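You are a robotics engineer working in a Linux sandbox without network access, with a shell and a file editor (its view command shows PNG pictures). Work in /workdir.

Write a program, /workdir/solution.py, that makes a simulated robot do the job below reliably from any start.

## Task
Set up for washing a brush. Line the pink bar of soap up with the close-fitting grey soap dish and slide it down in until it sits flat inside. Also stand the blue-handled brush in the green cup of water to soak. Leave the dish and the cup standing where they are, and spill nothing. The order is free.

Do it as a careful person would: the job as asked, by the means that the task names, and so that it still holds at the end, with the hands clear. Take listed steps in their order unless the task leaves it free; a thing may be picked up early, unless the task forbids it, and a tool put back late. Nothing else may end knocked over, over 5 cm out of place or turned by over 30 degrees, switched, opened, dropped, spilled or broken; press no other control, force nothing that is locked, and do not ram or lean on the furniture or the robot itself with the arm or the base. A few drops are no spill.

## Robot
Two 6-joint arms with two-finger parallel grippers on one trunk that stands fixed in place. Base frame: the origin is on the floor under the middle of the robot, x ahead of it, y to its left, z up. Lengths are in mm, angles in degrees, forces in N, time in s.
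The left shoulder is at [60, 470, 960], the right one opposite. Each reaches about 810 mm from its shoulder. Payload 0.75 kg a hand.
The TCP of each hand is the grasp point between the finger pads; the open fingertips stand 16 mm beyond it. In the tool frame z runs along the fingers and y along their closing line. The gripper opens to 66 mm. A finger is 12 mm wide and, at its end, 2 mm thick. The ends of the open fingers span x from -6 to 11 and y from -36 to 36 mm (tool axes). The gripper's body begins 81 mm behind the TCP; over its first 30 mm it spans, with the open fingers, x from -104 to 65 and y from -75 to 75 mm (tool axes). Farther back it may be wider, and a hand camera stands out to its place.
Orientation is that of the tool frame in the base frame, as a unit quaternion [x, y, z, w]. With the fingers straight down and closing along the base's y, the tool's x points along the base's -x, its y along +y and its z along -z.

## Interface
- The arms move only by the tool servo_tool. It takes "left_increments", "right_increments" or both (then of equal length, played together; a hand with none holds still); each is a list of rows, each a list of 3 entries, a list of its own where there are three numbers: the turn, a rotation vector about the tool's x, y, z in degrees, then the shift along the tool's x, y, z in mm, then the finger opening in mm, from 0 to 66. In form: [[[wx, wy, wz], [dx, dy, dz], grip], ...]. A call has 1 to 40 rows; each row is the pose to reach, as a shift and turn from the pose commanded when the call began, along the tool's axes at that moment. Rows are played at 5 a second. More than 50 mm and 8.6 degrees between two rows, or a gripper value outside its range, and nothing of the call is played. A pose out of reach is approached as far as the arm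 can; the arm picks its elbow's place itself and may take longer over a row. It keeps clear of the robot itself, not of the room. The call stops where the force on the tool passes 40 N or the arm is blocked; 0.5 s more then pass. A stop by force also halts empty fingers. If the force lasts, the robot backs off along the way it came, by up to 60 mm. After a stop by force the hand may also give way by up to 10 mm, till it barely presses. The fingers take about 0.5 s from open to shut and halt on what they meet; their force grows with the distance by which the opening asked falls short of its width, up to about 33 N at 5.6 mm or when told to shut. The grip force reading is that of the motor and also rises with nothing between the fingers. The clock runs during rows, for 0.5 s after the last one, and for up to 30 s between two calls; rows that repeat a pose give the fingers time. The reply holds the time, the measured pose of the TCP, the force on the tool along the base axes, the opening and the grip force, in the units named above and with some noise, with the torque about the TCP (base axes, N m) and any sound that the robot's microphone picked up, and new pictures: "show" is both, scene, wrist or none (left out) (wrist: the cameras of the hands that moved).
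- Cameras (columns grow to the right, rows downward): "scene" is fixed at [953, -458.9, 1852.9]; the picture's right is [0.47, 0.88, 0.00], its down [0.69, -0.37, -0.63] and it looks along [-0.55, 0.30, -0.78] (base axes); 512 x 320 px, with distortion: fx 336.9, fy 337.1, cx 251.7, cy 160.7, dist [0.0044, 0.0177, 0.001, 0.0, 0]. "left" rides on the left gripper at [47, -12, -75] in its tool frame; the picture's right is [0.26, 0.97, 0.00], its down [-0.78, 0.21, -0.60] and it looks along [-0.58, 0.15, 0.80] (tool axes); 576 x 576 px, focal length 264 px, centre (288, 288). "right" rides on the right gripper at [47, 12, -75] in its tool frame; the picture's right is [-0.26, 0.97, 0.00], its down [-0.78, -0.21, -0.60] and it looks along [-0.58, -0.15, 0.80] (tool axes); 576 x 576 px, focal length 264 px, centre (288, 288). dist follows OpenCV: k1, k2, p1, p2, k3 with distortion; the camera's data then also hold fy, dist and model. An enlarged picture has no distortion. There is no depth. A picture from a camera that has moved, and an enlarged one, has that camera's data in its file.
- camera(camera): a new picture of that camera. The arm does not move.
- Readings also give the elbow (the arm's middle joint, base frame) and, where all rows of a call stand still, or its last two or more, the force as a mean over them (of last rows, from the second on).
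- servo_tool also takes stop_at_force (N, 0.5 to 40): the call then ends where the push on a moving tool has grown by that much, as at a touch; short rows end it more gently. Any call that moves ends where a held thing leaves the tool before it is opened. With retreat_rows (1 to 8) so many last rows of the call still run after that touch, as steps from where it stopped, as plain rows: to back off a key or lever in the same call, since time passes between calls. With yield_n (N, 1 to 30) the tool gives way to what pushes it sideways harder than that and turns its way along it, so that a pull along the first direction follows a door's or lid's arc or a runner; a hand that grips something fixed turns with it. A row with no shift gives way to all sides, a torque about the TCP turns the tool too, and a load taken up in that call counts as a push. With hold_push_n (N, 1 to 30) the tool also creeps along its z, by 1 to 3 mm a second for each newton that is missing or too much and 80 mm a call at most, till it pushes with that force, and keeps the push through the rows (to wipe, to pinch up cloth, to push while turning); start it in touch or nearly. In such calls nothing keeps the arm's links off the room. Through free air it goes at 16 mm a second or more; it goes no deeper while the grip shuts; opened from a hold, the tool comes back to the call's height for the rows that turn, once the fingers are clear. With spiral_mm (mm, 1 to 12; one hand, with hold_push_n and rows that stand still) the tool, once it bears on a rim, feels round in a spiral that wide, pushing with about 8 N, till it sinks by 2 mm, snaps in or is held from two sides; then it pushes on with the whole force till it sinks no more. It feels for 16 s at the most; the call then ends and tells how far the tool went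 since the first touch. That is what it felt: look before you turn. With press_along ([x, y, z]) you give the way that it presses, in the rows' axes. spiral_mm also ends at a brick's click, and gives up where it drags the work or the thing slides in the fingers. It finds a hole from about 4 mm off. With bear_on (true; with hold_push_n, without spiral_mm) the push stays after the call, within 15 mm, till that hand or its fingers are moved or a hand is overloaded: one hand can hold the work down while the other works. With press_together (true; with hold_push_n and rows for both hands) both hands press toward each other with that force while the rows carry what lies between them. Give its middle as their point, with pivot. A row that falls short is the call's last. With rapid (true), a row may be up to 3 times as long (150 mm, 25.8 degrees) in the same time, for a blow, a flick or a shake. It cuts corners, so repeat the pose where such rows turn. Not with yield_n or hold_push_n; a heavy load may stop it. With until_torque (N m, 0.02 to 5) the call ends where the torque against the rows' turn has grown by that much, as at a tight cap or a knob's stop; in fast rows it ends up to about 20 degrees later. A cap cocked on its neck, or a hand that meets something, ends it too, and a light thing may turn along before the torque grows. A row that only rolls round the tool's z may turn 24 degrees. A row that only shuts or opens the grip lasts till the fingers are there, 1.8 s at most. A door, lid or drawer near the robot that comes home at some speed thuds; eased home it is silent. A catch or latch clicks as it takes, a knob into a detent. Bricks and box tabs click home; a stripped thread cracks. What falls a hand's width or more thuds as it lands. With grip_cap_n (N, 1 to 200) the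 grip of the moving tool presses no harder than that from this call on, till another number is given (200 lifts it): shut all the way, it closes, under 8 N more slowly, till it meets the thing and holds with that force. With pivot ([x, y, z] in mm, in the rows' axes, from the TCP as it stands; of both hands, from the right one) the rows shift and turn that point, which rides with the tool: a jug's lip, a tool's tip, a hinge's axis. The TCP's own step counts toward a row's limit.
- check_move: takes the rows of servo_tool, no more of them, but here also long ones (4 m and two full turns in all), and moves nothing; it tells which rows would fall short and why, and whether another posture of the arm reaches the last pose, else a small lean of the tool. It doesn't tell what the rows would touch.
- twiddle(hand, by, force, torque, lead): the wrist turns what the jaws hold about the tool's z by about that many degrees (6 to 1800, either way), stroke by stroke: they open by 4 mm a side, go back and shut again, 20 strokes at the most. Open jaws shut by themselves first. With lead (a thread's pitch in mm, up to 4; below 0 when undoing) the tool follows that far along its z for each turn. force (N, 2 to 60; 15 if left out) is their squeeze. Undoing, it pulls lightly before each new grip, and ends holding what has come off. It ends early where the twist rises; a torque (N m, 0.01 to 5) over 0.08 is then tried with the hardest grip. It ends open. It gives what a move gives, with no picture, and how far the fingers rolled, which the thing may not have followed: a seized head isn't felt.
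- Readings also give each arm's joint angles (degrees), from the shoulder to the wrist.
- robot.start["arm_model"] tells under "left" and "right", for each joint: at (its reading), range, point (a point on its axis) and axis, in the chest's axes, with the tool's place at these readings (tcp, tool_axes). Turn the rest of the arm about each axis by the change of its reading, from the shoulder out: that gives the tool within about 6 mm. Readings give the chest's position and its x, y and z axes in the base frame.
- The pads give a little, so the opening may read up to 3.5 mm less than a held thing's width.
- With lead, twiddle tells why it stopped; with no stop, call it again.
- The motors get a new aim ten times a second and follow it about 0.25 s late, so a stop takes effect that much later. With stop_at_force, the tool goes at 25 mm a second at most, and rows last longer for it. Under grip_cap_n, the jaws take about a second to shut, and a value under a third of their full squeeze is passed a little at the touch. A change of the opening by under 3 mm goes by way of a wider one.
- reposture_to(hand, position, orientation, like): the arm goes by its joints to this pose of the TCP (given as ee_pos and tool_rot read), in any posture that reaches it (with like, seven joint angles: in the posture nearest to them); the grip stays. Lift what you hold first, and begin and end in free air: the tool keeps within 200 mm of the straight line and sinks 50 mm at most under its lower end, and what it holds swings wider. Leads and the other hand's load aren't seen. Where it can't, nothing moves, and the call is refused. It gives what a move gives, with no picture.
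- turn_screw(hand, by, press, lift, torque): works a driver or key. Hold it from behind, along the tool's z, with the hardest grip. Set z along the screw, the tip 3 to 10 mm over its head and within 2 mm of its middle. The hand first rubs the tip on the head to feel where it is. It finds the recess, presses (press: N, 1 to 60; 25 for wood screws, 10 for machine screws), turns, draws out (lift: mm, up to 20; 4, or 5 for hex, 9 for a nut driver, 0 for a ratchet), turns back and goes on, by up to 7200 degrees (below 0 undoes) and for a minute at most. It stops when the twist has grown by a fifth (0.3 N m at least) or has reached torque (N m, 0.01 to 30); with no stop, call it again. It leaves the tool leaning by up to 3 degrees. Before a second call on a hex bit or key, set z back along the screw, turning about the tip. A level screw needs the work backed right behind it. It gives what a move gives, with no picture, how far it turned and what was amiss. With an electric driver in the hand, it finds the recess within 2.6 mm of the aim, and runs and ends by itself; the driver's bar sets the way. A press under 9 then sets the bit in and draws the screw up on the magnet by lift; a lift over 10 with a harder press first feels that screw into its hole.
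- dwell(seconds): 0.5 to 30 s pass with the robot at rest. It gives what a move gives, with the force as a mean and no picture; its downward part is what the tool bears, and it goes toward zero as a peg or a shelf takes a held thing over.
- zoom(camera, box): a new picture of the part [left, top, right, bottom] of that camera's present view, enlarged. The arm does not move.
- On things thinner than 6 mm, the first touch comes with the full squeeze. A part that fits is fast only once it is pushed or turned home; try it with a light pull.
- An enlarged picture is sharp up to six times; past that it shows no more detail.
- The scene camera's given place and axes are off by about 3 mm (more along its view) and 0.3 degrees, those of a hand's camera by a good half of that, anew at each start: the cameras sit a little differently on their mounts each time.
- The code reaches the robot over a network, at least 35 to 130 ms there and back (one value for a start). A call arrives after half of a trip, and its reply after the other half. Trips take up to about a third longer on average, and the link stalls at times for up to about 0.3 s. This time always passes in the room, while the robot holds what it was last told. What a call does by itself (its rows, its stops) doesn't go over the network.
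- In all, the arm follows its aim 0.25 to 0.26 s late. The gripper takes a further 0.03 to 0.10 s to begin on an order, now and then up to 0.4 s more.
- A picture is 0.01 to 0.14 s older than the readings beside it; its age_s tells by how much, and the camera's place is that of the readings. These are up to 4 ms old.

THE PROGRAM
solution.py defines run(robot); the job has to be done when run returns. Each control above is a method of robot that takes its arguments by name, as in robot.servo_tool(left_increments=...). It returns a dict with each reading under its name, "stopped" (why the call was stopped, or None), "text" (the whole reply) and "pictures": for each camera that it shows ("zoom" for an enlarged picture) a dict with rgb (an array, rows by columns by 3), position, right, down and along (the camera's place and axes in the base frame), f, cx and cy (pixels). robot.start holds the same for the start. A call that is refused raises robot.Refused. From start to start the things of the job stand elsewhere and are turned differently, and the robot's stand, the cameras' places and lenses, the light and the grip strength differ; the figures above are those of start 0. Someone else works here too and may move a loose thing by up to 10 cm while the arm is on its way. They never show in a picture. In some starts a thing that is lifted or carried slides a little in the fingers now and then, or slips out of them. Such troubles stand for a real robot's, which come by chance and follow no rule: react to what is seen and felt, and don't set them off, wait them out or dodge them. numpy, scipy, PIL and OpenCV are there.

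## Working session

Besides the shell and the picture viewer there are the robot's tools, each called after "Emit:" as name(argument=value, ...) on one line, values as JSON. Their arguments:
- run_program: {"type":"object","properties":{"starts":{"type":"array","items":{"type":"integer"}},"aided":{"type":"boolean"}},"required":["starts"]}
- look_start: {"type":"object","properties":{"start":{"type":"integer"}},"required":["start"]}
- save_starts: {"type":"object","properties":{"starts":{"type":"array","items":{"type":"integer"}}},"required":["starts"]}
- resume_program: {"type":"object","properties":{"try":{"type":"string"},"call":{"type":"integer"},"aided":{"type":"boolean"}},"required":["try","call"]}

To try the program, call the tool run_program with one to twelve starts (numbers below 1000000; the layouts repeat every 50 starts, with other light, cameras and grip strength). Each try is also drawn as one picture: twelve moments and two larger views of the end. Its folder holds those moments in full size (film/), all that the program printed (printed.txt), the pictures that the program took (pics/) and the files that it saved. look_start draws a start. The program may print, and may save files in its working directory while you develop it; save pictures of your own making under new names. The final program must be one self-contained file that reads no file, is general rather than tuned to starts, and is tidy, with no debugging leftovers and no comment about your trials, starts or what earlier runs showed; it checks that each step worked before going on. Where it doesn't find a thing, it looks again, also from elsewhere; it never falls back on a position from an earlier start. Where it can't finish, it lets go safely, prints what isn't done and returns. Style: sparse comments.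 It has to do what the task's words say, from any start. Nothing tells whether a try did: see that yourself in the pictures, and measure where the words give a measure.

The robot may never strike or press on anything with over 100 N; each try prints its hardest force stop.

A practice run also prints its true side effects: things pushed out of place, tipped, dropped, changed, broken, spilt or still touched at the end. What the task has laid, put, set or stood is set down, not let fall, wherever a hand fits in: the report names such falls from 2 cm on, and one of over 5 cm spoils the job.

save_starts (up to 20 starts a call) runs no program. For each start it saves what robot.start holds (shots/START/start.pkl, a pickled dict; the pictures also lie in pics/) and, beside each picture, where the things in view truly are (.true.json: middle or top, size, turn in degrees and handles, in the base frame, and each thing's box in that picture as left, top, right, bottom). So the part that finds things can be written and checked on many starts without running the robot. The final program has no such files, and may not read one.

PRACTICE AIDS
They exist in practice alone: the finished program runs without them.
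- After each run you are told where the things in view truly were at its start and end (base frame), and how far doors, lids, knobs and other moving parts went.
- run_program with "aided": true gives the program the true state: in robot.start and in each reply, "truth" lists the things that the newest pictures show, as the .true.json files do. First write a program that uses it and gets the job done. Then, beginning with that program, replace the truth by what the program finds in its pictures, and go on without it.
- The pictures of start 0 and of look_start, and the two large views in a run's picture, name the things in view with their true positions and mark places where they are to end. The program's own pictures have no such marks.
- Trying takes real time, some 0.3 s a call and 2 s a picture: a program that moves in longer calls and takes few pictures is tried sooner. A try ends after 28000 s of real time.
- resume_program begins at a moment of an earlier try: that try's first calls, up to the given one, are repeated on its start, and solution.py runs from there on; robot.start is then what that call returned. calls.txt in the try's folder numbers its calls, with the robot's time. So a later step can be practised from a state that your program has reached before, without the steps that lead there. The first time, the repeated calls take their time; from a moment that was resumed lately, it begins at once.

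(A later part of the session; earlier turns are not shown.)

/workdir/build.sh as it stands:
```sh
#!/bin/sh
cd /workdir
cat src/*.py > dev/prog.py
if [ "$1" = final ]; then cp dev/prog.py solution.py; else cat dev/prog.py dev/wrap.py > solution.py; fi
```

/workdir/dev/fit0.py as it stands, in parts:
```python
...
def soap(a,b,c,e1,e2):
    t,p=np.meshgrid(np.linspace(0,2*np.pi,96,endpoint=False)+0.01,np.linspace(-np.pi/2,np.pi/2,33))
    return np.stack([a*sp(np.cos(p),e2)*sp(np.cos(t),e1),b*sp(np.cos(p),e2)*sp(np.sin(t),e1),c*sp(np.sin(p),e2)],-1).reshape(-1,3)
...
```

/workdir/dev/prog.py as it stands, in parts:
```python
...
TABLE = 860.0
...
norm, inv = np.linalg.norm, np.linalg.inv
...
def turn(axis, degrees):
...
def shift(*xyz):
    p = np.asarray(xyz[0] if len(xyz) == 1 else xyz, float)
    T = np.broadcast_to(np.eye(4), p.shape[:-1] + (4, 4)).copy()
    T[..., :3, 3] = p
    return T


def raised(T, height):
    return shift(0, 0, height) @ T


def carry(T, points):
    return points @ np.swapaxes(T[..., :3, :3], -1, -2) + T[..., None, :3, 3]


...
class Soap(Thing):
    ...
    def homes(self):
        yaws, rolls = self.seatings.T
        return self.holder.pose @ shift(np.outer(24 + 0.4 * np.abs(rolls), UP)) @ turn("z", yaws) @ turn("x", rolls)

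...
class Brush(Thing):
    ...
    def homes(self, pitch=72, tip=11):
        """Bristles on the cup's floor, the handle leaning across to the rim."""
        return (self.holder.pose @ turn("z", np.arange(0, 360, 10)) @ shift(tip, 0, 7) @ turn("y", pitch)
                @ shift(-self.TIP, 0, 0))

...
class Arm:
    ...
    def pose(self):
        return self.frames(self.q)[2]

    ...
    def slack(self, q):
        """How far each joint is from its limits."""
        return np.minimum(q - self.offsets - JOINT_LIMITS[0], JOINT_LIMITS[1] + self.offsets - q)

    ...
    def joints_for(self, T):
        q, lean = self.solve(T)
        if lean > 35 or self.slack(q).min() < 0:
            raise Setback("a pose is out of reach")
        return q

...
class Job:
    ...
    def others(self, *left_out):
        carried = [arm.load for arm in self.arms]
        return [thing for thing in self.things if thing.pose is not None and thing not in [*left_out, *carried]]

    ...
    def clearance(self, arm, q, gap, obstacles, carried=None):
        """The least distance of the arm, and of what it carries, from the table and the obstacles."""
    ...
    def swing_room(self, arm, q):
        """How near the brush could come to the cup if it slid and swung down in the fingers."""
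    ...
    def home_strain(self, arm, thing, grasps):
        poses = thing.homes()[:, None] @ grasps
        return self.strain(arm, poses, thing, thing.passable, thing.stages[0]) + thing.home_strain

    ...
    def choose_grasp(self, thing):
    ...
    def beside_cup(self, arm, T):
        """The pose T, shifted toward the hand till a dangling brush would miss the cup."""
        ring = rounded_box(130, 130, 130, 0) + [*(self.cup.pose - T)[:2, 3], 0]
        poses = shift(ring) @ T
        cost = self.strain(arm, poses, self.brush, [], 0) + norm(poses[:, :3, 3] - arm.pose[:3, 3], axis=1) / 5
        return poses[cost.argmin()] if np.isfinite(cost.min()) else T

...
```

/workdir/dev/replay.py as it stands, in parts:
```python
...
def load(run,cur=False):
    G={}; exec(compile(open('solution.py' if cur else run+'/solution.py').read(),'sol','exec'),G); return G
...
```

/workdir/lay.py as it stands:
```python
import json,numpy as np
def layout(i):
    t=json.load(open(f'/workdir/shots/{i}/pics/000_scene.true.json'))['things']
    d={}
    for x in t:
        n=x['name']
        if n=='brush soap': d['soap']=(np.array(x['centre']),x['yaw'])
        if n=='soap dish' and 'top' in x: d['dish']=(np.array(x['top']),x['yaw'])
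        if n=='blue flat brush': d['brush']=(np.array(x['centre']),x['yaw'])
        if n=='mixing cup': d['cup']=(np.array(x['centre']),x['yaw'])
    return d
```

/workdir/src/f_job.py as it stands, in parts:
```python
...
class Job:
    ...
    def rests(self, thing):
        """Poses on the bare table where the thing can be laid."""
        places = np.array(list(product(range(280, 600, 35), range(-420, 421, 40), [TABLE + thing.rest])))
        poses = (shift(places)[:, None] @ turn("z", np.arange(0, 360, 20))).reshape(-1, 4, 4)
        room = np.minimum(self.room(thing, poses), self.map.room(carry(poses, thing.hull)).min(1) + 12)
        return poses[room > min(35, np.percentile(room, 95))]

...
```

```bash
cd /workdir && cat src/c_things.py
```

```text
# ---------------------------------------------------------------- things

# How far a thing may differ from a guess: turns about, then shifts along, its own axes.
LYING = np.array([0, 0, 60, 60, 60, 0.0])
LOOSE = np.array([12, 12, 60, 60, 60, 10.0])
GRIPPED = np.array([0, 25, 6, 25, 5, 10.0])
REACHES = np.array([28, 16, 10, 6, 3, 2, 1.5])


def outline(view, points, count=100):
    """Evenly spaced points of a convex body's outline, as weights on `points`, with normals."""
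    uv = view.project(points)
    a = cv2.convexHull(uv.astype(np.float32), returnPoints=False)[:, 0]
    b = np.roll(a, -1)
    lengths = norm(uv[b] - uv[a], axis=1) + 1e-9
    run = np.r_[0, np.cumsum(lengths)]
    at = (np.arange(count) + 0.5) * run[-1] / count
    k = np.searchsorted(run, at) - 1
    a, b = a[k], b[k]
    depth = view.mm_per_pixel(points)
    t = (at - run[k]) / lengths[k]
    t = t * depth[a] / (t * depth[a] + (1 - t) * depth[b])
    weights = np.zeros((count, len(points)))
    weights[np.arange(count), a] = 1 - t
    weights[np.arange(count), b] += t
    normals = (uv[b] - uv[a])[:, ::-1] * [1, -1] / lengths[k, None]
    return weights, normals * np.sign(((uv[a] - uv[a].mean(0)) * normals).sum())


def find_edges(image, uv, normals, reach):
    """Where `image` falls most steeply along each normal, and by how much."""
    steps = np.arange(-np.ceil(reach) - 2, np.ceil(reach) + 2.1, 0.5)
    profile = sample(image, uv[:, None] + steps[:, None] * normals[:, None])
    fall, steps = profile[:, :-4] - profile[:, 4:], steps[2:-2]
    k = 1 + (fall * np.exp(-0.4 * (steps / reach) ** 2))[:, 1:-1].argmax(1)
    i = np.arange(len(uv))
    offset = steps[k] + 0.5 * peak_offset(fall[i, k - 1], fall[i, k], fall[i, k + 1])
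    return uv + offset[:, None] * normals, fall[i, k]


def best_of(found):
    return max(found, key=lambda item: item[0], default=(0, None))


class Thing:
    """A thing known by its colour and convex outline; `pose` is where it was last seen."""
    yaws = range(0, 180, 10)
    uncoloured, firm, freedom = 0, 0.65, 1

    def __init__(self, holder=None):
        self.pose = None
        self.holder = holder
        self.tries = self.blocked = 0

    def middle(self, T):
        return T[:3] @ np.r_[np.mean(self.bounds[:2], 0), 1]

    def reliable(self, points):
        return np.ones(len(points), bool)

    def distance(self, points):
        low, high, corner = self.bounds
        beyond = np.abs(carry(inv(self.pose), points) - np.add(low, high) / 2) - np.subtract(high, low) / 2
        side = norm(np.maximum(beyond[..., :2] + corner, 0), axis=-1) - corner
        top = beyond[..., 2]
        return np.hypot(np.maximum(side, 0), np.maximum(top, 0)) + np.minimum(np.maximum(side, top), 0)

    def fit(self, views, guess, leeway=LYING, reach=10):
        """Move `guess` onto edges within `reach`.

        Returns the pose, the share of its visible outline that lies on edges, and the share visible.
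        """
        images = [self.contrast(*view.tone) for view in views]
        fits = [self.refine(views, images, guess, leeway * self.freedom, REACHES[REACHES <= most])
                for most in (reach, 3)]
        return max(fits, key=lambda fit: fit[1] * fit[2])

    def refine(self, views, images, guess, leeway, reaches):
        """The parameters are a change of pose and, for each view, how far its edges bleed outward."""
        def posed(x):
            return guess @ nudge(np.eye(4), x[:6])

        def misses(x):
            T = posed(x)
            return np.concatenate([(((view.project(carry(T, local)) - edge) * normal).sum(1) + bleed) / slack
                                   for (view, local, edge, normal, slack), bleed in zip(found, x[6:])])

        x = np.zeros(6 + len(views))
        for reach in reaches:
            found, visible = [], 0
            for view, image in zip(views, images):
                weights, normals = outline(view, carry(posed(x), self.points))
                local = weights @ self.points
                points = carry(posed(x), local)
                uv, scale = view.project(points), view.mm_per_pixel(points)
                edges, strength = find_edges(image, uv, normals, np.clip(reach / np.median(scale), 2.5, 40))
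                seen = view.shows(uv) & self.reliable(local)
                good = seen & view.shows(edges) & (strength > 0.03)
                visible += seen.sum()
                found.append((view, local[good], edges[good], normals[good],
                              np.maximum(0.6, 0.4 / scale[good]) * max(1, reach / 2.5)))
            if sum(len(item[1]) for item in found) < 12:
                return guess, 0.0, visible / 100
            x = robust_fit(misses, np.r_[leeway / 6, [0.2] * len(views)], x)[0]
        return posed(x), (np.abs(misses(x)) < 2.5).sum() / visible, visible / 100

    def with_roll(self, view, T):
        return T

    def merit(self, view, T):
        """The share of the thing's core that shows its colour."""
        uv = view.project(carry(T, self.core))
        seen = view.shows(uv)
        return (self.colour(*view.tone_at(uv)) & seen).sum(-1) / np.maximum(seen.sum(-1), 8) + self.uncoloured

    def patches(self, view):
        """Patches of the thing's colour and of about its size, as points at its height."""
        on_table = morph(view.table, cv2.MORPH_DILATE, self.overhang) > view.hidden
        mask = morph(morph(self.colour(*view.tone) & on_table, cv2.MORPH_CLOSE, 5), cv2.MORPH_OPEN, self.grain)
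        found = []
        for contour in cv2.findContours(mask, cv2.RETR_EXTERNAL, cv2.CHAIN_APPROX_NONE)[0]:
            points = view.on_plane(contour[:, 0], TABLE + self.height)
            area = cv2.contourArea(cv2.convexHull(points[:, :2].astype(np.float32)))
            x, y, _ = points.mean(0)
            if 0.15 < area / self.area < 5 and 150 < x < 800 and abs(y) < 700:
                found.append((abs(np.log(area / self.area)), points))
        return [points for _, points in sorted(found, key=lambda item: item[0])]

    def guesses(self, view, patch):
        """The poses round a patch at which the outline meets the most contrast."""
        image, middle = self.contrast(*view.tone), (patch.max(0) + patch.min(0)) / 2
        shifts = np.array(list(product(range(-60, 61, 4), range(-60, 61, 4), [self.rest - self.height])))
        found = []
        for yaw in self.yaws:
            T = shift(middle) @ turn("z", yaw)
            weights, normals = outline(view, carry(T, self.points), 40)
            uv = view.project(carry(T, weights @ self.points) + shifts[:, None])
            step = normals * 3 / view.mm_per_pixel(middle)
            fall = np.clip(sample(image, uv - step) - sample(image, uv + step), -0.01, 0.08)
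            score = (fall * view.shows(uv - step) * view.shows(uv + step)).sum(1)
            found.append((score.max(), shift(shifts[score.argmax()]) @ T))
        return [T for _, T in sorted(found, key=lambda item: -item[0])[:3]]

    def judge(self, view, guess):
        """The pose near the guess at which the thing rests on the table, after its merit."""
        T, support, visible = self.fit([view], guess)
        return min(support + 0.8 - self.firm, self.merit(view, T)) * min(1, visible / 0.35), T

    def detect(self, view):
        return [best_of([self.judge(view, guess) for guess in self.guesses(view, patch)])
                for patch in self.patches(view)[:3]]


class Dish(Thing):
    """Origin on the table, x along its length. Its foot merges with its shadow, so only the rim counts."""
    name, height, rest, area, grain, overhang = "dish", 20, 0, 11000, 7, 1
    points = np.vstack([rounded_box(61, 43.8, 22, 23.6), rounded_box(49, 31.5, 14, 0)])
    core = rounded_box(57, 40, 19, 23)
    bounds = (-62, -45, 0), (62, 45, 24), 22
    firm, surround = 0.45, 400

    def reliable(self, points):
        return points[:, 2] > 22

    @staticmethod
    def contrast(r, g, b):
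        return (blur(r + g + b, 6) - r - g - b) / 5

    @staticmethod
    def colour(r, g, b):
        return (g > 0.13) & (g < 0.68) & (np.abs(r - g) < 0.16 * g) & (np.abs(b - g) < 0.25 * g)


class Cup(Thing):
    """Origin on the table."""
    name, height, rest, area, grain, overhang = "cup", 50, 0, 8000, 3, 41
    points = np.vstack([rounded_box(36.7, 36.7, 36.7, 99.5), rounded_box(28, 28, 28, 0)])
    core = np.vstack([rounded_box(33, 33, 33, 95), rounded_box(25, 25, 25, 8)])
    upper_part = np.vstack([points[:48], rounded_box(31, 31, 31, 32)])
    bounds = (-37, -37, 0), (37, 37, 100), 37
    yaws, uncoloured, freedom, surround = [0], 0.4, (1, 1, 0, 1, 1, 1), 640

    @staticmethod
    def contrast(r, g, b):
        return np.clip((g - (r + b) / 2) / (g + 0.1), 0, 0.3) - 0.3 * r

    @staticmethod
    def colour(r, g, b):
        return (g > 1.25 * r) & (g > 1.2 * b) & (g > 0.06)


SPOTS, FLIPS, TILTS = np.array(list(product(range(3), (0, 180), range(-45, 56, 5)))).T


def pinches(spots, dip):
    """Tool poses that close across a thing's y at the spots on its x, with the fingertips `dip` below it."""
    tips = shift(np.outer(5.2 * np.abs(np.sin(np.radians(TILTS))) - dip, UP))
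    return (shift(np.outer(np.take(spots, SPOTS), [1, 0, 0])) @ turn("z", FLIPS) @ tips @ turn("y", 180 - TILTS)
            @ shift(-3, 0, -16))


class Soap(Thing):
    """Origin at its middle, x along its length."""
    name, height, rest, area, grain, overhang = "soap", 15, 15, 5000, 3, 15
    points = np.vstack([rounded_box(21.7 + 22.4 * r, 22.4 * r, 21.2 * r, z * side) * [1, 1.232, 1]
                        for r, z in ((1, 3), (0.96, 7.2), (0.89, 10.2), (0.78, 12.5), (0.64, 14.3), (0.45, 15.4))
                        for side in (-1, 1)])
    core = 0.8 * points[::7]
    hull = np.vstack([rounded_box(43, 27, 22, z)[::3] for z in (-15, 15)])
    bounds = (-43, -28, -15), (43, 28, 15), 20
    grasps, grasp_strain = pinches((0, -17, 17), 9), ((TILTS + 5) / 24) ** 2 + 6 * (SPOTS > 0)
    widths, opening, partings, play = (45, 55.5), 66, (5.5, 3.5), 12
    stages, pushes = (33, 20, 9), np.arange(0, 360, 15)
    seatings = np.array(list(product((0, 180), (0, -9, 9))))
    home_strain = np.abs(seatings[:, 1:]) * 0.8

    @staticmethod
    def contrast(r, g, b):
        return np.clip(2 * (r - g) / (r + g + 1), 0, 0.25)

    @staticmethod
    def colour(r, g, b):
        return (r > 1.13 * g) & (r < 2.3 * g) & (b > 0.95 * g) & (b < 1.05 * r) & (r > 0.3)

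    @property
    def passable(self):
        return [self.holder]

    def homes(self):
        yaws, rolls = self.seatings.T
        return self.holder.pose @ shift(np.outer(24 + 0.4 * np.abs(rolls), UP)) @ turn("z", yaws) @ turn("x", rolls)

    def with_roll(self, view, T):
        """The outline hardly tells how the bar is rolled, but the place of the lettering on its top does."""
        seen = self.fit([view], T, LYING, 3)[0]
        x, y = np.meshgrid(np.arange(-22, 22.1, 0.25), np.arange(-13, 13.1, 0.25))
        uv = view.project(carry(seen, np.dstack([x, y, 14.2 - y * y / 90])))
        top = np.log(sample(view.rgb.sum(2), uv) + 20)
        strokes = np.abs(np.subtract(*(cv2.GaussianBlur(top, (0, 0), sigma, sigmaY=1.5) for sigma in (1.2, 4))))
        valid = morph(view.shows(uv), cv2.MORPH_ERODE, 17)
        rows = np.log((strokes * valid).sum(1) / (valid.sum(1) + 1e-6) + 1e-3)
        clarity = np.convolve(rows, np.repeat([-1 / 20, 0, 1 / 17, 0, -1 / 20], [10, 2, 17, 2, 10]), "valid")
        offset = y[20 + clarity.argmax(), 0]
        if clarity.max() < 0.8 or valid[clarity.argmax():][:41].mean() < 0.6:
            return T
        return T @ turn("x", -np.degrees(offset / 15))

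    def pose_in_holder(self, views):
        """Its pose in the dish, or roughly that on the rim if it is near the dish but doesn't look flat."""
        scene = views[0]
        T, support, visible = self.fit(views, self.homes()[0], LOOSE * [0, 1, 0.3, 0.3, 0.3, 1])
        if support > 0.5 and visible > 0.3 and self.merit(scene, T) > 0.5:
            return self.with_roll(views[-1], T)
        for patch in self.patches(scene)[:1]:
            middle = scene.on_plane(scene.project(patch.mean(0)), TABLE + 28)
            if self.holder.distance(middle[None])[0] < 40:
                merit, T = self.detect(scene)[0]
                if merit < 0.8 and self.merit(scene, T) > 0.6:
                    return shift(middle - T[:3, 3]) @ T
        return None

    def is_beside(self, gap):
        """Whether it lies outside the dish and no farther from it than the gap."""
        middle = np.array([[*self.pose[:2, 3], TABLE + 12]])
        return self.holder.distance(middle)[0] > 3 and self.holder.distance(carry(self.pose, self.points)).min() < gap

    def is_inside(self):
        T = inv(self.holder.pose) @ self.pose
        return norm(T[:2, 3]) < 13 and T[2, 3] < 29 and np.abs(T[1:3, 0]).max() < 0.17

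    def is_home(self):
        return self.is_inside() and angle(self.pose[:3, 2], UP) < 7

    def touches(self):
        """Tool poses at which shut fingertips bear on the bar's higher side once it lies flat."""
        flat = shift(*self.pose[:2, 3], TABLE + 24) @ turn("z", heading(self.pose[:3, 0]))
        return flat @ shift(0, 19 * np.sign(self.pose[2, 1]), 19) @ self.grasps[SPOTS == 0]


class Brush(Thing):
    """Origin on its axis where it is gripped, x toward the bristles. The outline is that of the handle."""
    name, height, rest, area, grain, overhang = "brush", 7, 6.5, 1900, 1, 15
    END, NECK, TIP = -73, 84, 139
    points = np.array([[x, r * np.cos(t), 0.84 * r * np.sin(t)]
                       for x, r in ((END, 1.5), (END + 2, 2.8), (-30, 5), (0, 6.5), (30, 7.3), (NECK, 5.8))
                       for t in np.arange(16) * np.pi / 8])
    # Points that look plain, pale blue (the bristles) and deep blue.
    probes = (np.array([*product(range(-72, -39, 8), (-11, 11), [0]), *product((-88, -80, 147, 155), (-6, 0, 6), [0])]),
              np.array(list(product(range(120, 137, 4), range(-8, 9, 4), [0]))),
              np.array(list(product(range(-68, 81, 4), [0], [0]))))
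    hull = np.array([[x, side * (13 if x > 90 else 5), 0.0] for x in np.linspace(END, TIP, 15) for side in (-1, 1)])
    bounds = (END, -10, -7), (TIP, 10, 7), 5
    grasps = pinches((0, -42, 65), 5.6)
    grasp_strain = np.where(FLIPS, 2 + ((TILTS + 10) / 24) ** 2, ((TILTS - 12) / 24) ** 2) + 12 * (SPOTS > 0)
    widths, opening, partings, play = (6, 15), 34, (32,), (20, 8, 8)
    stages, pushes = (180, 105, 55, 20), np.array([-90, 90])
    home_strain, freedom, passable = 0, (0, 1, 1, 1, 1, 1), ()

    @staticmethod
    def contrast(r, g, b):
        return np.clip((b - r) / (b + r + 0.1), 0, 0.4) * 0.5 - 0.25 * r

    @staticmethod
    def colour(r, g, b):
        return (b > 1.45 * r) & (b > 1.3 * g) & (r < 0.55) & (b > 0.12)

    def votes(self, view, T):
        """For the probes of each kind, 1 if one looks right, -1 if it looks wrong, and 0 if it doesn't tell."""
        votes = []
        for probes, scores in zip(self.probes, ((1, -1, -1), (-1, 1, -1), (-1, 0, 1))):
            uv = view.project(carry(T, probes))
            r, g, b = view.tone_at(uv)
            votes.append(np.choose(np.where(self.colour(r, g, b), 2, b - r > 0.08), scores) * view.shows(uv))
        return votes

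    def guesses(self, view, patch):
        x, y, _ = patch.mean(0)
        along = heading(np.linalg.svd(patch - patch.mean(0), full_matrices=False)[2][0])
        yaws, slides = np.array(list(product(np.add.outer([0, 180], range(-6, 7, 2)).ravel(), range(-90, 80, 3)))).T
        poses = shift(x, y, TABLE + self.rest) @ turn("z", along + yaws) @ shift(np.outer(slides, [1, 0, 0]))
        return [self.likeliest([view], poses)]

    def likeliest(self, views, poses):
        return poses[sum(np.hstack(self.votes(view, poses)).sum(1) for view in views).argmax()]

    def slid(self, views, T, tool):
        """Its likeliest pose if it has slid and swung far from T in the fingers."""
        x, _, z = (inv(T) @ tool)[:3] @ PADS
        slides = shift(np.array(list(product(range(-80, 71, 5), [0], (-6, 0, 6)))))
        poses = T @ shift(x, 0, z) @ turn("y", np.arange(-120, 121, 4))[:, None] @ slides
        return self.likeliest(views, poses.reshape(-1, 4, 4))

    def leaning(self, views):
        """The best fit with the bristles on the table and the handle on the cup's rim, and whether it is good."""
        yaws, offsets, pitches = np.array(list(product(range(0, 360, 2), range(-30, 31, 5), range(28, 45, 2)))).T
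        out = np.sqrt(41 ** 2 - offsets ** 2) + 102 / np.tan(np.radians(pitches))
        poses = (raised(self.holder.pose, 3) @ turn("z", yaws) @ shift(np.column_stack([out, offsets, 0 * out]))
                 @ turn("y", pitches) @ shift(-self.TIP, 0, 0))
        T, support, visible = self.fit(views, self.likeliest(views, poses), LOOSE)
        return T, support > 0.7 and visible > 0.5

    def merit(self, view, T):
        votes = np.hstack(self.votes(view, T))
        return votes.sum() / max(np.abs(votes).sum(), 30)

    def homes(self, pitch=72, tip=11):
        """Bristles on the cup's floor, the handle leaning across to the rim."""
        return (self.holder.pose @ turn("z", np.arange(0, 360, 10)) @ shift(tip, 0, 7) @ turn("y", pitch)
                @ shift(-self.TIP, 0, 0))

    def standing(self):
        """The poses in which it comes to rest from its homes."""
        return self.homes(64, 23)

    def pose_in_holder(self, views):
        """It stands in the cup if its blue shows in the cup's mouth, unless its bristles show outside."""
        mouth = carry(self.holder.pose, rounded_box(33, 33, 33, 99))
        blue = [(self.colour(*view.tone) & (view.fill(mouth) > view.hidden)).sum() * view.mm_per_pixel(mouth[0]) ** 2
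                for view in views]
        if max(blue) < 100:
            return None
        T, good = self.leaning(views)
        if good and self.merit(views[0], T) > 0.8 and self.votes(views[0], T)[1].sum() > 8:
            return T
        poses = self.standing()
        return poses[sum(self.votes(view, poses)[2].sum(1) for view in views).argmax()]

    def is_home(self):
        return self.pose[2, 0] < -0.85
```

```bash
cd /workdir && ./build.sh final && cat > dev/mc3.py <<'E'
import sys,pickle,time; sys.path.insert(0,'dev'); sys.path.insert(0,'.')
from prog import *
from lay import layout
np.set_printoptions(precision=0,suppress=True,linewidth=200,floatmode='fixed')
class R: pass
r=R(); r.start=pickle.load(open(f'shots/0/start.pkl','rb')); J=Job(r)
def trav(arm,T):
    goal = arm.joints_for(T)
    carried = carry(inv(arm.grasp), arm.load.hull) if arm.load else None
    best, most = None, -np.inf
    for rise, drop in sorted(product((0, 25, 60, 110, 170, 240), (0, 25, 60, 110, 170)), key=sum):
        path = arm.path(goal, rise, drop)
        room = J.clearance(arm, path, arm.gap, J.others(), carried)
        sw=J.swing_room(arm, path[20:-20])
        spare = min(room.min() - min(room[0], room[-1], 35), room[20:-20].min() - (20 if arm.load else 35), sw - 10)
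        if spare > most: best, most = (rise,drop,round(sw),round(room[20:-20].min()),round(path[:,2].min()),round(arm.slack(path).min())), spare
        if spare > -2: break
    arm.readings=goal-arm.offsets
    return best,round(most)
for i in range(50):
    L=layout(i)
    for th in J.things:
        p,y=L[th.name]; th.pose=shift(p[0],p[1],TABLE+th.rest)@turn('z',y)@shift(-20*(th.name=='brush'),0,0)
    J.soap.pose=J.soap.homes()[0]
    b=J.brush; b.home_strain=0
    out=[]
    for s in (135,180):
        b.stages=(s,105,55,20)
        arm,g=J.choose_grasp(b)
        c=J.home_strain(arm,b,g[None])[:,0]
        out.append(f'{arm.name[0]} {c.min():5.1f}')
    if np.isinf(c.min()): print(i,out); continue
    arm.readings=arm.joints_for(raised(b.pose@g,42))-arm.offsets; arm.load,arm.grasp=b,g; arm.gap=12
    above=raised(b.homes()[c.argmin()]@g,b.stages[0])
    t0=time.time()
    B=J.beside_cup(arm,above)
    print(i,out,'d',round(norm((arm.pose-J.cup.pose)[:2,3])),'z',round(above[2,3]-TABLE),trav(arm,B),trav(arm,above),round(time.time()-t0,2))
    arm.load=None; arm.gap=66
E
python dev/mc3.py
```

```text
Traceback (most recent call last):
  File "/workdir/dev/mc3.py", line 29, in <module>
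    arm,g=J.choose_grasp(b)
          ~~~~~~~~~~~~~~^^^
  File "/workdir/dev/prog.py", line 1131, in choose_grasp
    direct[usable] = np.minimum(direct[usable], first[usable] + (laying + onward).min(0))
                                                                ~~~~~~~~~~~~~~~~~~~~~^^^
ValueError: zero-size array to reduction operation minimum which has no identity
```

```bash
cd /workdir && cat src/d_map.py | sed -n 1,101p | grep -n "def room" -A8; sed -i 's/return poses\[room > min(35, np.percentile(room, 95))\]/return poses[room >= min(35, np.percentile(room, 95))]/' src/f_job.py && ./build.sh final && sed -i 's/^def trav/J.map.room=lambda p: np.minimum(np.minimum(p[...,0]-200,700-p[...,0]),560-abs(p[...,1]))\ndef trav/' dev/mc3.py && python dev/mc3.py
```

```text
41:    def room(self, points):
42-        """How far the points lie inside the bare part of the table."""
43-        depth = cv2.distanceTransform(morph(self.weight > 0, cv2.MORPH_CLOSE, 11), cv2.DIST_L2, 3)
44-        return sample(depth, (points[..., :2] - self.CORNER)[..., ::-1])
45-
46-    def matches(self, view, window, search, half, least):
47-        """Pixels of the view, the map's points that look like them, and the likeness."""
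48-        grid = self.grid[window]
49-        marks, valid = specks(view, grid)
0 ['r   inf', 'r   inf']
1 ['l   0.0', 'l   0.0'] d 296 z 324 ((0, 0, 92, 40, 67, 34), 5) ((0, 0, 26, 93, 75, 43), 16) 0.02
2 ['l   0.6', 'l   0.6'] d 139 z 316 ((0, 0, 47, 46, 44, 19), 11) ((0, 0, 23, 93, 55, 30), 13) 0.02
3 ['l   0.0', 'l   0.0'] d 119 z 324 ((25, 25, 23, 33, 56, 31), -2) ((0, 0, 26, 93, 60, 26), 16) 0.03
4 ['l   inf', 'l   inf']
5 ['l   0.0', 'l   0.0'] d 139 z 321 ((110, 25, 17, 112, 88, 43), 7) ((0, 0, 25, 93, 64, 39), 15) 0.08
6 ['l   0.0', 'l   0.0'] d 124 z 317 ((60, 60, 16, 74, 93, 29), 6) ((0, 0, 24, 93, 69, 27), 14) 0.07
7 ['l   0.0', 'l   0.0'] d 160 z 323 ((170, 0, 35, 137, 96, 42), 25) ((0, 0, 25, 93, 64, 39), 15) 0.12
8 ['l   inf', 'l   inf']
9 ['l   3.6', 'l   3.6'] d 146 z 314 ((0, 0, 38, 39, 44, 19), 4) ((0, 0, 23, 89, 74, 34), 13) 0.02
10 ['l   0.0', 'l   0.0'] d 225 z 323 ((0, 0, 13, 56, 83, 43), 3) ((0, 0, 26, 93, 62, 37), 16) 0.02
11 ['l   0.6', 'l   0.6'] d 209 z 316 ((0, 0, 66, 57, 44, 19), 22) ((0, 0, 23, 93, 66, 21), 13) 0.02
12 ['l   0.9', 'l   0.9'] d 278 z 322 ((0, 0, 58, 56, 45, 20), 21) ((0, 0, 23, 93, 88, 43), 13) 0.02
13 ['l   0.0', 'l   0.0'] d 175 z 323 ((0, 0, 88, 60, 98, 38), 25) ((0, 0, 25, 93, 98, 38), 15) 0.02
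14 ['l   0.0', 'l   0.0'] d 240 z 318 ((0, 0, 42, 70, 67, 10), 32) ((0, 0, 24, 93, 70, 22), 14) 0.03
15 ['l   0.0', 'l   0.0'] d 258 z 321 ((0, 0, 94, 51, 45, 20), 16) ((0, 0, 25, 93, 89, 36), 15) 0.03
16 ['l   0.0', 'l   0.0'] d 218 z 323 ((0, 110, 12, 77, 84, 35), 2) ((0, 0, 25, 93, 67, 35), 15) 0.06
17 ['l   0.0', 'l   0.0'] d 297 z 325 ((0, 0, 68, 77, 63, 32), 42) ((0, 0, 24, 93, 62, 35), 14) 0.02
18 ['l   0.4', 'l   0.4'] d 209 z 323 ((0, 0, 94, 49, 61, 30), 14) ((0, 0, 24, 93, 86, 35), 14) 0.02
19 ['l   0.0', 'l   0.0'] d 148 z 323 ((110, 60, 20, 120, 91, 38), 10) ((0, 0, 26, 93, 68, 37), 16) 0.09
20 ['l   0.0', 'l   0.0'] d 257 z 323 ((0, 0, 15, 76, 64, 32), 5) ((0, 0, 26, 93, 68, 35), 16) 0.02
21 ['l   0.0', 'l   0.3'] d 136 z 321 ((170, 0, 30, 152, 73, 30), 20) ((0, 0, 25, 93, 52, 27), 15) 0.12
22 ['r   inf', 'r   inf']
23 ['l   0.0', 'l   0.0'] d 263 z 318 ((0, 0, 15, 68, 59, 7), 5) ((0, 0, 24, 93, 84, 7), 14) 0.02
24 ['l   0.0', 'l   0.0'] d 193 z 323 ((0, 25, 14, 77, 91, 42), 4) ((0, 0, 26, 93, 67, 42), 16) 0.02
25 ['l   0.0', 'l   0.0'] d 141 z 323 ((0, 0, 85, 45, 114, 36), 10) ((0, 0, 25, 76, 93, 36), 15) 0.03
26 ['l   0.0', 'l   0.0'] d 192 z 323 ((0, 0, 87, 77, 86, 48), 42) ((0, 0, 25, 93, 66, 41), 15) 0.02
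27 ['l   0.6', 'l   0.6'] d 390 z 316 ((0, 0, 68, 44, 44, 19), 9) ((0, 0, 23, 93, 96, 43), 13) 0.02
28 ['l   0.6', 'l   0.6'] d 221 z 316 ((0, 0, 20, 35, 44, 19), 0) ((0, 0, 23, 93, 95, 19), 13) 0.02
29 ['l   0.0', 'l   0.0'] d 409 z 317 ((0, 0, 56, 31, 45, 20), 0) ((0, 0, 24, 69, 81, 27), 14) 0.02
30 ['l   0.0', 'l   0.0'] d 255 z 327 ((0, 0, 23, 44, 45, 8), 9) ((0, 0, 27, 93, 63, 8), 17) 0.02
31 ['l   0.0', 'l   0.0'] d 143 z 317 ((0, 0, 50, 45, 58, 19), 10) ((0, 0, 24, 93, 64, 34), 14) 0.02
32 ['l   0.0', 'l   0.0'] d 158 z 323 ((110, 25, 10, 128, 98, 48), 0) ((0, 0, 25, 93, 68, 43), 15) 0.08
33 ['l   0.0', 'l   0.0'] d 177 z 320 ((110, 25, 16, 145, 81, 20), 6) ((0, 0, 24, 93, 59, 20), 14) 0.08
34 ['l   0.0', 'l   0.0'] d 171 z 321 ((170, 0, 40, 146, 94, 37), 30) ((0, 0, 25, 93, 61, 36), 15) 0.09
35 ['l   0.0', 'l   0.0'] d 259 z 320 ((60, 0, 12, 90, 79, 15), 2) ((0, 0, 24, 93, 94, 30), 14) 0.05
36 ['l   0.0', 'l   0.0'] d 149 z 323 ((0, 0, 29, 43, 74, 38), 8) ((0, 0, 26, 93, 66, 37), 16) 0.02
37 ['l   0.0', 'l   0.0'] d 274 z 324 ((0, 0, 14, 63, 57, 28), 4) ((0, 0, 26, 93, 67, 38), 16) 0.02
38 ['l   0.1', 'l   1.2'] d 119 z 330 ((0, 0, 82, 38, 77, 36), 3) ((0, 0, 29, 92, 44, 19), 19) 0.02
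39 ['l   0.0', 'l   0.0'] d 187 z 318 ((0, 0, 92, 58, 45, 20), 23) ((0, 0, 24, 93, 76, 29), 14) 0.02
40 ['l   0.2', 'l   0.1'] d 223 z 317 ((0, 0, 59, 76, 68, 15), 41) ((0, 0, 23, 93, 55, 15), 13) 0.02
41 ['l   0.0', 'l   0.0'] d 208 z 323 ((0, 0, 27, 63, 94, 44), 17) ((0, 0, 26, 93, 81, 29), 16) 0.02
42 ['l   0.0', 'l   0.0'] d 211 z 323 ((0, 110, 18, 77, 79, 27), 8) ((0, 0, 25, 93, 63, 27), 15) 0.06
43 ['l   0.0', 'l   0.0'] d 188 z 320 ((0, 0, 52, 72, 57, 24), 37) ((0, 0, 24, 93, 86, 38), 14) 0.02
44 ['l   0.6', 'l   0.6'] d 120 z 316 ((60, 25, 15, 76, 117, 29), 5) ((0, 0, 23, 93, 113, 29), 13) 0.06
45 ['l   0.0', 'l   0.0'] d 275 z 323 ((0, 25, 18, 77, 90, 40), 8) ((0, 0, 26, 93, 66, 40), 16) 0.03
46 ['l   0.0', 'l   0.0'] d 139 z 321 ((240, 0, 38, 111, 54, 29), 10) ((0, 0, 25, 93, 63, 36), 15) 0.14
47 ['l   0.0', 'l   0.0'] d 138 z 323 ((170, 0, 31, 147, 95, 52), 21) ((0, 0, 25, 93, 63, 38), 15) 0.1
48 ['l   3.1', 'l   3.1'] d 171 z 319 ((170, 0, 15, 83, 40, 15), 0) ((0, 0, 22, 93, 58, 33), 12) 0.1
49 ['l   0.4', 'l   0.4'] d 192 z 323 ((60, 0, 11, 34, 56, 22), -1) ((0, 0, 24, 93, 102, 22), 14) 0.05
```

```bash
cd /workdir && ./build.sh
```

```text
(no output)
```

Emit:
run_program(starts=[2009,2004,1036,1146,1147,1121,1100,1108,1138,1148,1111,1141], aided=true)

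```text
start 2009: the program ran to its end; ended at 194 s after 144 calls; force stops 0; side effects: none; picture: runs/055_start2009/film.png
truly, at the start (base frame, mm): brush soap middle [457.0, -349.0, 875.0], turned 163.0 degrees; soap dish top [428.0, -146.0, 870.0], turned -169.0 degrees; blue flat brush middle [468.0, -13.0, 866.0], turned 163.0 degrees; mixing cup middle [507.0, 128.0, 910.0], turned -130.0 degrees; soap dish middle [428.0, -146.0, 872.0], turned -169.0 degrees; blue flat brush bristles middle [368.0, 18.0, 864.0], turned to 0.4 degrees (shut 0.0, open 55.0)
truly, at the end (base frame, mm): brush soap middle [427.0, -146.0, 884.0], turned -170.0 degrees; soap dish top [428.0, -146.0, 870.0], turned -169.0 degrees; blue flat brush middle [518.0, 97.0, 972.0], turned 110.0 degrees; mixing cup middle [507.0, 128.0, 910.0], turned -130.0 degrees
truly, parts that move: blue flat brush bristles turns from 0 (shut) to 55 (open) degrees: 0.4 at the start, -2.1 to 0.5 on the way, 0.5 at the end; wide flat brush bristles turns from 0 (shut) to 55 (open) degrees: 0.6 at the start, 0.6 to 0.6 on the way, 0.6 at the end
Done: the soap lies in the dish and the brush stands in the cup.
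cpu 30 calls 144

start 2004: the program ran to its end; ended at 246 s after 167 calls; force stops 0; side effects: none; picture: runs/055_start2004/film.png
truly, at the start (base frame, mm): brush soap middle [510.0, -252.0, 875.0], turned 71.0 degrees; soap dish top [553.0, -12.0, 870.0], turned 179.0 degrees; blue flat brush middle [554.0, 194.0, 866.0], turned 179.0 degrees; mixing cup middle [575.0, 309.0, 910.0], turned -141.0 degrees; blue flat brush bristles middle [449.0, 195.0, 864.0], turned to 0.4 degrees (shut 0.0, open 55.0); soap dish middle [553.0, -12.0, 872.0], turned 179.0 degrees
truly, at the end (base frame, mm): brush soap middle [554.0, -9.0, 884.0], turned 2.0 degrees; soap dish top [553.0, -12.0, 870.0], turned 179.0 degrees; blue flat brush middle [585.0, 278.0, 973.0], turned 107.0 degrees; mixing cup middle [575.0, 309.0, 910.0], turned -141.0 degrees
truly, parts that move: blue flat brush bristles turns from 0 (shut) to 55 (open) degrees: 0.4 at the start, -0.1 to 0.5 on the way, 0.4 at the end; wide flat brush bristles turns from 0 (shut) to 55 (open) degrees: 0.6 at the start, 0.6 to 0.6 on the way, 0.6 at the end
Setback: it slipped out.
Done: the soap lies in the dish and the brush stands in the cup.
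cpu 38 calls 167

start 1036: the program ran to its end; ended at 188 s after 141 calls; force stops 0; side effects: none; picture: runs/055_start1036/film.png
truly, at the start (base frame, mm): brush soap middle [523.0, -197.0, 875.0], turned 153.0 degrees; soap dish top [526.0, 9.0, 870.0], turned -79.0 degrees; blue flat brush middle [404.0, 170.0, 866.0], turned -169.0 degrees; mixing cup middle [511.0, 294.0, 910.0], turned 56.0 degrees; blue flat brush bristles middle [301.0, 151.0, 864.0], turned to 0.4 degrees (shut 0.0, open 55.0); soap dish middle [526.0, 9.0, 872.0], turned -79.0 degrees; wide flat brush middle [620.0, -498.0, 866.0], turned 83.0 degrees
truly, at the end (base frame, mm): brush soap middle [526.0, 10.0, 884.0], turned -78.0 degrees; soap dish top [526.0, 9.0, 870.0], turned -79.0 degrees; blue flat brush middle [508.0, 261.0, 972.0], turned 85.0 degrees; mixing cup middle [511.0, 294.0, 910.0], turned 56.0 degrees; wide flat brush middle [620.0, -498.0, 866.0], turned 83.0 degrees
truly, parts that move: blue flat brush bristles turns from 0 (shut) to 55 (open) degrees: 0.4 at the start, 0 to 0.4 on the way, 0.4 at the end; wide flat brush bristles turns from 0 (shut) to 55 (open) degrees: 0.6 at the start, 0.6 to 0.6 on the way, 0.6 at the end; mist bottle button slides from 0 (shut) to 6 (open) mm: -0 at the start, -0 to -0 on the way, -0 at the end
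Done: the soap lies in the dish and the brush stands in the cup.
cpu 40 calls 141

start 1146: the program ran to its end; ended at 198 s after 138 calls; force stops 0; side effects: none; picture: runs/055_start1146/film.png
truly, at the start (base frame, mm): brush soap middle [572.0, -168.0, 875.0], turned -127.0 degrees; soap dish top [435.0, 48.0, 870.0], turned -153.0 degrees; blue flat brush middle [535.0, 318.0, 866.0], turned -142.0 degrees; mixing cup middle [521.0, 193.0, 910.0], turned -100.0 degrees; blue flat brush bristles middle [452.0, 253.0, 864.0], turned to 0.4 degrees (shut 0.0, open 55.0); soap dish middle [435.0, 48.0, 872.0], turned -153.0 degrees
truly, at the end (base frame, mm): brush soap middle [434.0, 49.0, 884.0], turned -156.0 degrees; soap dish top [435.0, 48.0, 870.0], turned -153.0 degrees; blue flat brush middle [537.0, 164.0, 973.0], turned 119.0 degrees; mixing cup middle [521.0, 193.0, 910.0], turned -100.0 degrees
truly, parts that move: blue flat brush bristles turns from 0 (shut) to 55 (open) degrees: 0.4 at the start, -6.8 to 0.4 on the way, 0.4 at the end; wide flat brush bristles turns from 0 (shut) to 55 (open) degrees: 0.6 at the start, 0.6 to 0.6 on the way, 0.6 at the end; mist bottle button slides from 0 (shut) to 6 (open) mm: -0 at the start, -0 to -0 on the way, -0 at the end
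Setback: it slipped out.
Done: the soap lies in the dish and the brush stands in the cup.
cpu 29 calls 138

start 1147: the program ran to its end; ended at 266 s after 201 calls; force stops 0; side effects: none; picture: runs/055_start1147/film.png
truly, at the start (base frame, mm): brush soap middle [548.0, -390.0, 875.0], turned -24.0 degrees; soap dish top [471.0, -84.0, 870.0], turned 96.0 degrees; blue flat brush middle [410.0, 238.0, 866.0], turned -102.0 degrees; mixing cup middle [517.0, 166.0, 910.0], turned -25.0 degrees; blue flat brush bristles middle [389.0, 135.0, 864.0], turned to 0.4 degrees (shut 0.0, open 55.0); soap dish middle [471.0, -84.0, 872.0], turned 96.0 degrees
truly, at the end (base frame, mm): brush soap middle [471.0, -83.0, 884.0], turned 96.0 degrees; soap dish top [471.0, -84.0, 870.0], turned 96.0 degrees; blue flat brush middle [523.0, 133.0, 973.0], turned 99.0 degrees; mixing cup middle [517.0, 166.0, 910.0], turned -25.0 degrees
truly, parts that move: blue flat brush bristles turns from 0 (shut) to 55 (open) degrees: 0.4 at the start, 0 to 0.5 on the way, 0.5 at the end; wide flat brush bristles turns from 0 (shut) to 55 (open) degrees: 0.6 at the start, 0.6 to 0.6 on the way, 0.6 at the end; mist bottle button slides from 0 (shut) to 6 (open) mm: -0 at the start, -0 to -0 on the way, -0 at the end
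Setback: it slipped out.
Setback: it slipped out.
Setback: it slipped out.
Done: the soap lies in the dish and the brush stands in the cup.
cpu 38 calls 201

start 1121: the program ran to its end; ended at 172 s after 134 calls; force stops 0; side effects: none; picture: runs/055_start1121/film.png
truly, at the start (base frame, mm): brush soap middle [517.0, -227.0, 875.0], turned 74.0 degrees; soap dish top [537.0, -46.0, 870.0], turned 150.0 degrees; blue flat brush middle [471.0, 179.0, 866.0], turned -93.0 degrees; mixing cup middle [576.0, 109.0, 910.0], turned 43.0 degrees; blue flat brush bristles middle [465.0, 74.0, 864.0], turned to 0.4 degrees (shut 0.0, open 55.0); soap dish middle [537.0, -46.0, 872.0], turned 150.0 degrees
truly, at the end (base frame, mm): brush soap middle [541.0, -41.0, 884.0], turned -24.0 degrees; soap dish top [537.0, -46.0, 870.0], turned 150.0 degrees; blue flat brush middle [608.0, 103.0, 972.0], turned 169.0 degrees; mixing cup middle [576.0, 109.0, 910.0], turned 43.0 degrees
truly, parts that move: blue flat brush bristles turns from 0 (shut) to 55 (open) degrees: 0.4 at the start, -0.2 to 0.4 on the way, 0.4 at the end; wide flat brush bristles turns from 0 (shut) to 55 (open) degrees: 0.6 at the start, 0.6 to 0.6 on the way, 0.6 at the end
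Setback: it slipped out.
Done: the soap lies in the dish and the brush stands in the cup.
cpu 31 calls 134

start 1100: the program ran to its end; ended at 308 s after 223 calls; force stops 0; side effects: none; picture: runs/055_start1100/film.png
truly, at the start (base frame, mm): brush soap middle [555.0, -266.0, 875.0], turned -43.0 degrees; soap dish top [416.0, -173.0, 870.0], turned 48.0 degrees; blue flat brush middle [566.0, 24.0, 866.0], turned -124.0 degrees; mixing cup middle [578.0, 333.0, 910.0], turned -23.0 degrees; blue flat brush bristles middle [507.0, -63.0, 864.0], turned to 0.4 degrees (shut 0.0, open 55.0); soap dish middle [416.0, -173.0, 872.0], turned 48.0 degrees
truly, at the end (base frame, mm): brush soap middle [417.0, -171.0, 884.0], turned 50.0 degrees; soap dish top [416.0, -173.0, 870.0], turned 48.0 degrees; blue flat brush middle [599.0, 308.0, 973.0], turned 128.0 degrees; mixing cup middle [578.0, 333.0, 910.0], turned -23.0 degrees; soap dish middle [416.0, -173.0, 872.0], turned 48.0 degrees
truly, parts that move: blue flat brush bristles turns from 0 (shut) to 55 (open) degrees: 0.4 at the start, -1.7 to 0.5 on the way, 0.5 at the end; wide flat brush bristles turns from 0 (shut) to 55 (open) degrees: 0.6 at the start, 0.6 to 0.6 on the way, 0.6 at the end; mist bottle button slides from 0 (shut) to 6 (open) mm: -0 at the start, -0 to -0 on the way, -0 at the end
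Setback: it slipped out.
Setback: it slipped out.
Setback: it slipped out.
Done: the soap lies in the dish and the brush stands in the cup.
cpu 49 calls 223

start 1108: the program ran to its end; ended at 216 s after 166 calls; force stops 0; side effects: none; picture: runs/055_start1108/film.png
truly, at the start (base frame, mm): brush soap middle [424.0, -196.0, 875.0], turned -45.0 degrees; soap dish top [544.0, 27.0, 870.0], turned -107.0 degrees; blue flat brush middle [443.0, 162.0, 866.0], turned 161.0 degrees; mixing cup middle [488.0, 265.0, 910.0], turned -96.0 degrees; blue flat brush bristles middle [343.0, 195.0, 864.0], turned to 0.4 degrees (shut 0.0, open 55.0); soap dish middle [544.0, 27.0, 872.0], turned -107.0 degrees
truly, at the end (base frame, mm): brush soap middle [543.0, 26.0, 884.0], turned 72.0 degrees; soap dish top [544.0, 27.0, 870.0], turned -107.0 degrees; blue flat brush middle [485.0, 232.0, 972.0], turned 85.0 degrees; mixing cup middle [488.0, 265.0, 910.0], turned -96.0 degrees
truly, parts that move: blue flat brush bristles turns from 0 (shut) to 55 (open) degrees: 0.4 at the start, -5.3 to 0.4 on the way, 0.4 at the end; wide flat brush bristles turns from 0 (shut) to 55 (open) degrees: 0.6 at the start, 0.6 to 0.6 on the way, 0.6 at the end
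Setback: the soap is not where it was.
Done: the soap lies in the dish and the brush stands in the cup.
cpu 38 calls 166

start 1138: the program ran to its end; ended at 135 s after 100 calls; force stops 0; side effects: none; picture: runs/055_start1138/film.png
truly, at the start (base frame, mm): brush soap middle [509.0, -386.0, 875.0], turned 5.0 degrees; soap dish top [408.0, -14.0, 870.0], turned -99.0 degrees; blue flat brush middle [380.0, 194.0, 866.0], turned -90.0 degrees; mixing cup middle [499.0, 220.0, 910.0], turned 40.0 degrees; blue flat brush bristles middle [380.0, 89.0, 864.0], turned to 0.4 degrees (shut 0.0, open 55.0); soap dish middle [408.0, -14.0, 872.0], turned -99.0 degrees
truly, at the end (base frame, mm): brush soap middle [409.0, -14.0, 884.0], turned -98.0 degrees; soap dish top [408.0, -14.0, 870.0], turned -99.0 degrees; blue flat brush middle [517.0, 192.0, 973.0], turned 126.0 degrees; mixing cup middle [499.0, 220.0, 910.0], turned 40.0 degrees; wide flat brush middle [620.0, -498.0, 866.0], turned 83.0 degrees
truly, parts that move: blue flat brush bristles turns from 0 (shut) to 55 (open) degrees: 0.4 at the start, 0 to 0.4 on the way, 0.4 at the end; wide flat brush bristles turns from 0 (shut) to 55 (open) degrees: 0.6 at the start, 0.6 to 0.6 on the way, 0.6 at the end; mist bottle button slides from 0 (shut) to 6 (open) mm: -0 at the start, -0 to -0 on the way, -0 at the end
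Done: the soap lies in the dish and the brush stands in the cup.
cpu 20 calls 100

start 1148: the program ran to its end; ended at 163 s after 127 calls; force stops 0; side effects: none; picture: runs/055_start1148/film.png
truly, at the start (base frame, mm): brush soap middle [626.0, -204.0, 875.0], turned -59.0 degrees; soap dish top [600.0, -70.0, 870.0], turned 0.0 degrees; blue flat brush middle [586.0, 94.0, 866.0], turned 102.0 degrees; mixing cup middle [556.0, 247.0, 910.0], turned 107.0 degrees; blue flat brush bristles middle [564.0, 197.0, 864.0], turned to 0.4 degrees (shut 0.0, open 55.0); soap dish middle [600.0, -70.0, 872.0], turned 0.0 degrees
truly, at the end (base frame, mm): brush soap middle [599.0, -72.0, 884.0], turned -180.0 degrees; soap dish top [600.0, -70.0, 870.0], turned 0.0 degrees; blue flat brush middle [584.0, 264.0, 972.0], turned -148.0 degrees; mixing cup middle [556.0, 247.0, 910.0], turned 107.0 degrees
truly, parts that move: blue flat brush bristles turns from 0 (shut) to 55 (open) degrees: 0.4 at the start, 0 to 0.5 on the way, 0.5 at the end; wide flat brush bristles turns from 0 (shut) to 55 (open) degrees: 0.6 at the start, 0.6 to 0.6 on the way, 0.6 at the end; mist bottle button slides from 0 (shut) to 6 (open) mm: -0 at the start, -0 to -0 on the way, -0 at the end
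Setback: the soap is not where it was.
Done: the soap lies in the dish and the brush stands in the cup.
cpu 23 calls 127

start 1111: the program ran to its end; ended at 308 s after 219 calls; force stops 0; side effects: none; picture: runs/055_start1111/film.png
truly, at the start (base frame, mm): brush soap middle [590.0, -365.0, 875.0], turned -58.0 degrees; soap dish top [612.0, 2.0, 870.0], turned -53.0 degrees; blue flat brush middle [473.0, 17.0, 866.0], turned 78.0 degrees; mixing cup middle [605.0, 164.0, 910.0], turned -74.0 degrees; blue flat brush bristles middle [495.0, 120.0, 864.0], turned to 0.4 degrees (shut 0.0, open 55.0); soap dish middle [612.0, 2.0, 872.0], turned -53.0 degrees
truly, at the end (base frame, mm): brush soap middle [612.0, 6.0, 884.0], turned -52.0 degrees; soap dish top [612.0, 2.0, 870.0], turned -52.0 degrees; blue flat brush middle [638.0, 164.0, 973.0], turned 177.0 degrees; mixing cup middle [605.0, 164.0, 910.0], turned -74.0 degrees
truly, parts that move: blue flat brush bristles turns from 0 (shut) to 55 (open) degrees: 0.4 at the start, 0 to 1.2 on the way, 0.4 at the end; wide flat brush bristles turns from 0 (shut) to 55 (open) degrees: 0.6 at the start, 0.6 to 0.6 on the way, 0.6 at the end; mist bottle button slides from 0 (shut) to 6 (open) mm: -0 at the start, -0 to -0 on the way, -0 at the end
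Setback: it cannot be reached.
Setback: the brush is not where it was.
Done: the soap lies in the dish and the brush stands in the cup.
cpu 79 calls 219

start 1141: the program ran to its end; ended at 121 s after 99 calls; force stops 0; side effects: none; picture: runs/055_start1141/film.png
truly, at the start (base frame, mm): brush soap middle [550.0, -207.0, 875.0], turned -80.0 degrees; soap dish top [469.0, -46.0, 870.0], turned 108.0 degrees; blue flat brush middle [353.0, 148.0, 866.0], turned -86.0 degrees; mixing cup middle [449.0, 352.0, 910.0], turned -27.0 degrees; blue flat brush bristles middle [361.0, 44.0, 864.0], turned to 0.4 degrees (shut 0.0, open 55.0); soap dish middle [469.0, -46.0, 872.0], turned 108.0 degrees
truly, at the end (base frame, mm): brush soap middle [469.0, -47.0, 884.0], turned -74.0 degrees; soap dish top [469.0, -46.0, 870.0], turned 108.0 degrees; blue flat brush middle [448.0, 319.0, 972.0], turned 89.0 degrees; mixing cup middle [449.0, 352.0, 910.0], turned -27.0 degrees; wide flat brush middle [620.0, -498.0, 866.0], turned 83.0 degrees
truly, parts that move: blue flat brush bristles turns from 0 (shut) to 55 (open) degrees: 0.4 at the start, 0 to 0.4 on the way, 0.4 at the end; wide flat brush bristles turns from 0 (shut) to 55 (open) degrees: 0.6 at the start, 0.6 to 0.6 on the way, 0.6 at the end; mist bottle button slides from 0 (shut) to 6 (open) mm: -0 at the start, -0 to -0 on the way, -0 at the end
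Done: the soap lies in the dish and the brush stands in the cup.
cpu 21 calls 99
```

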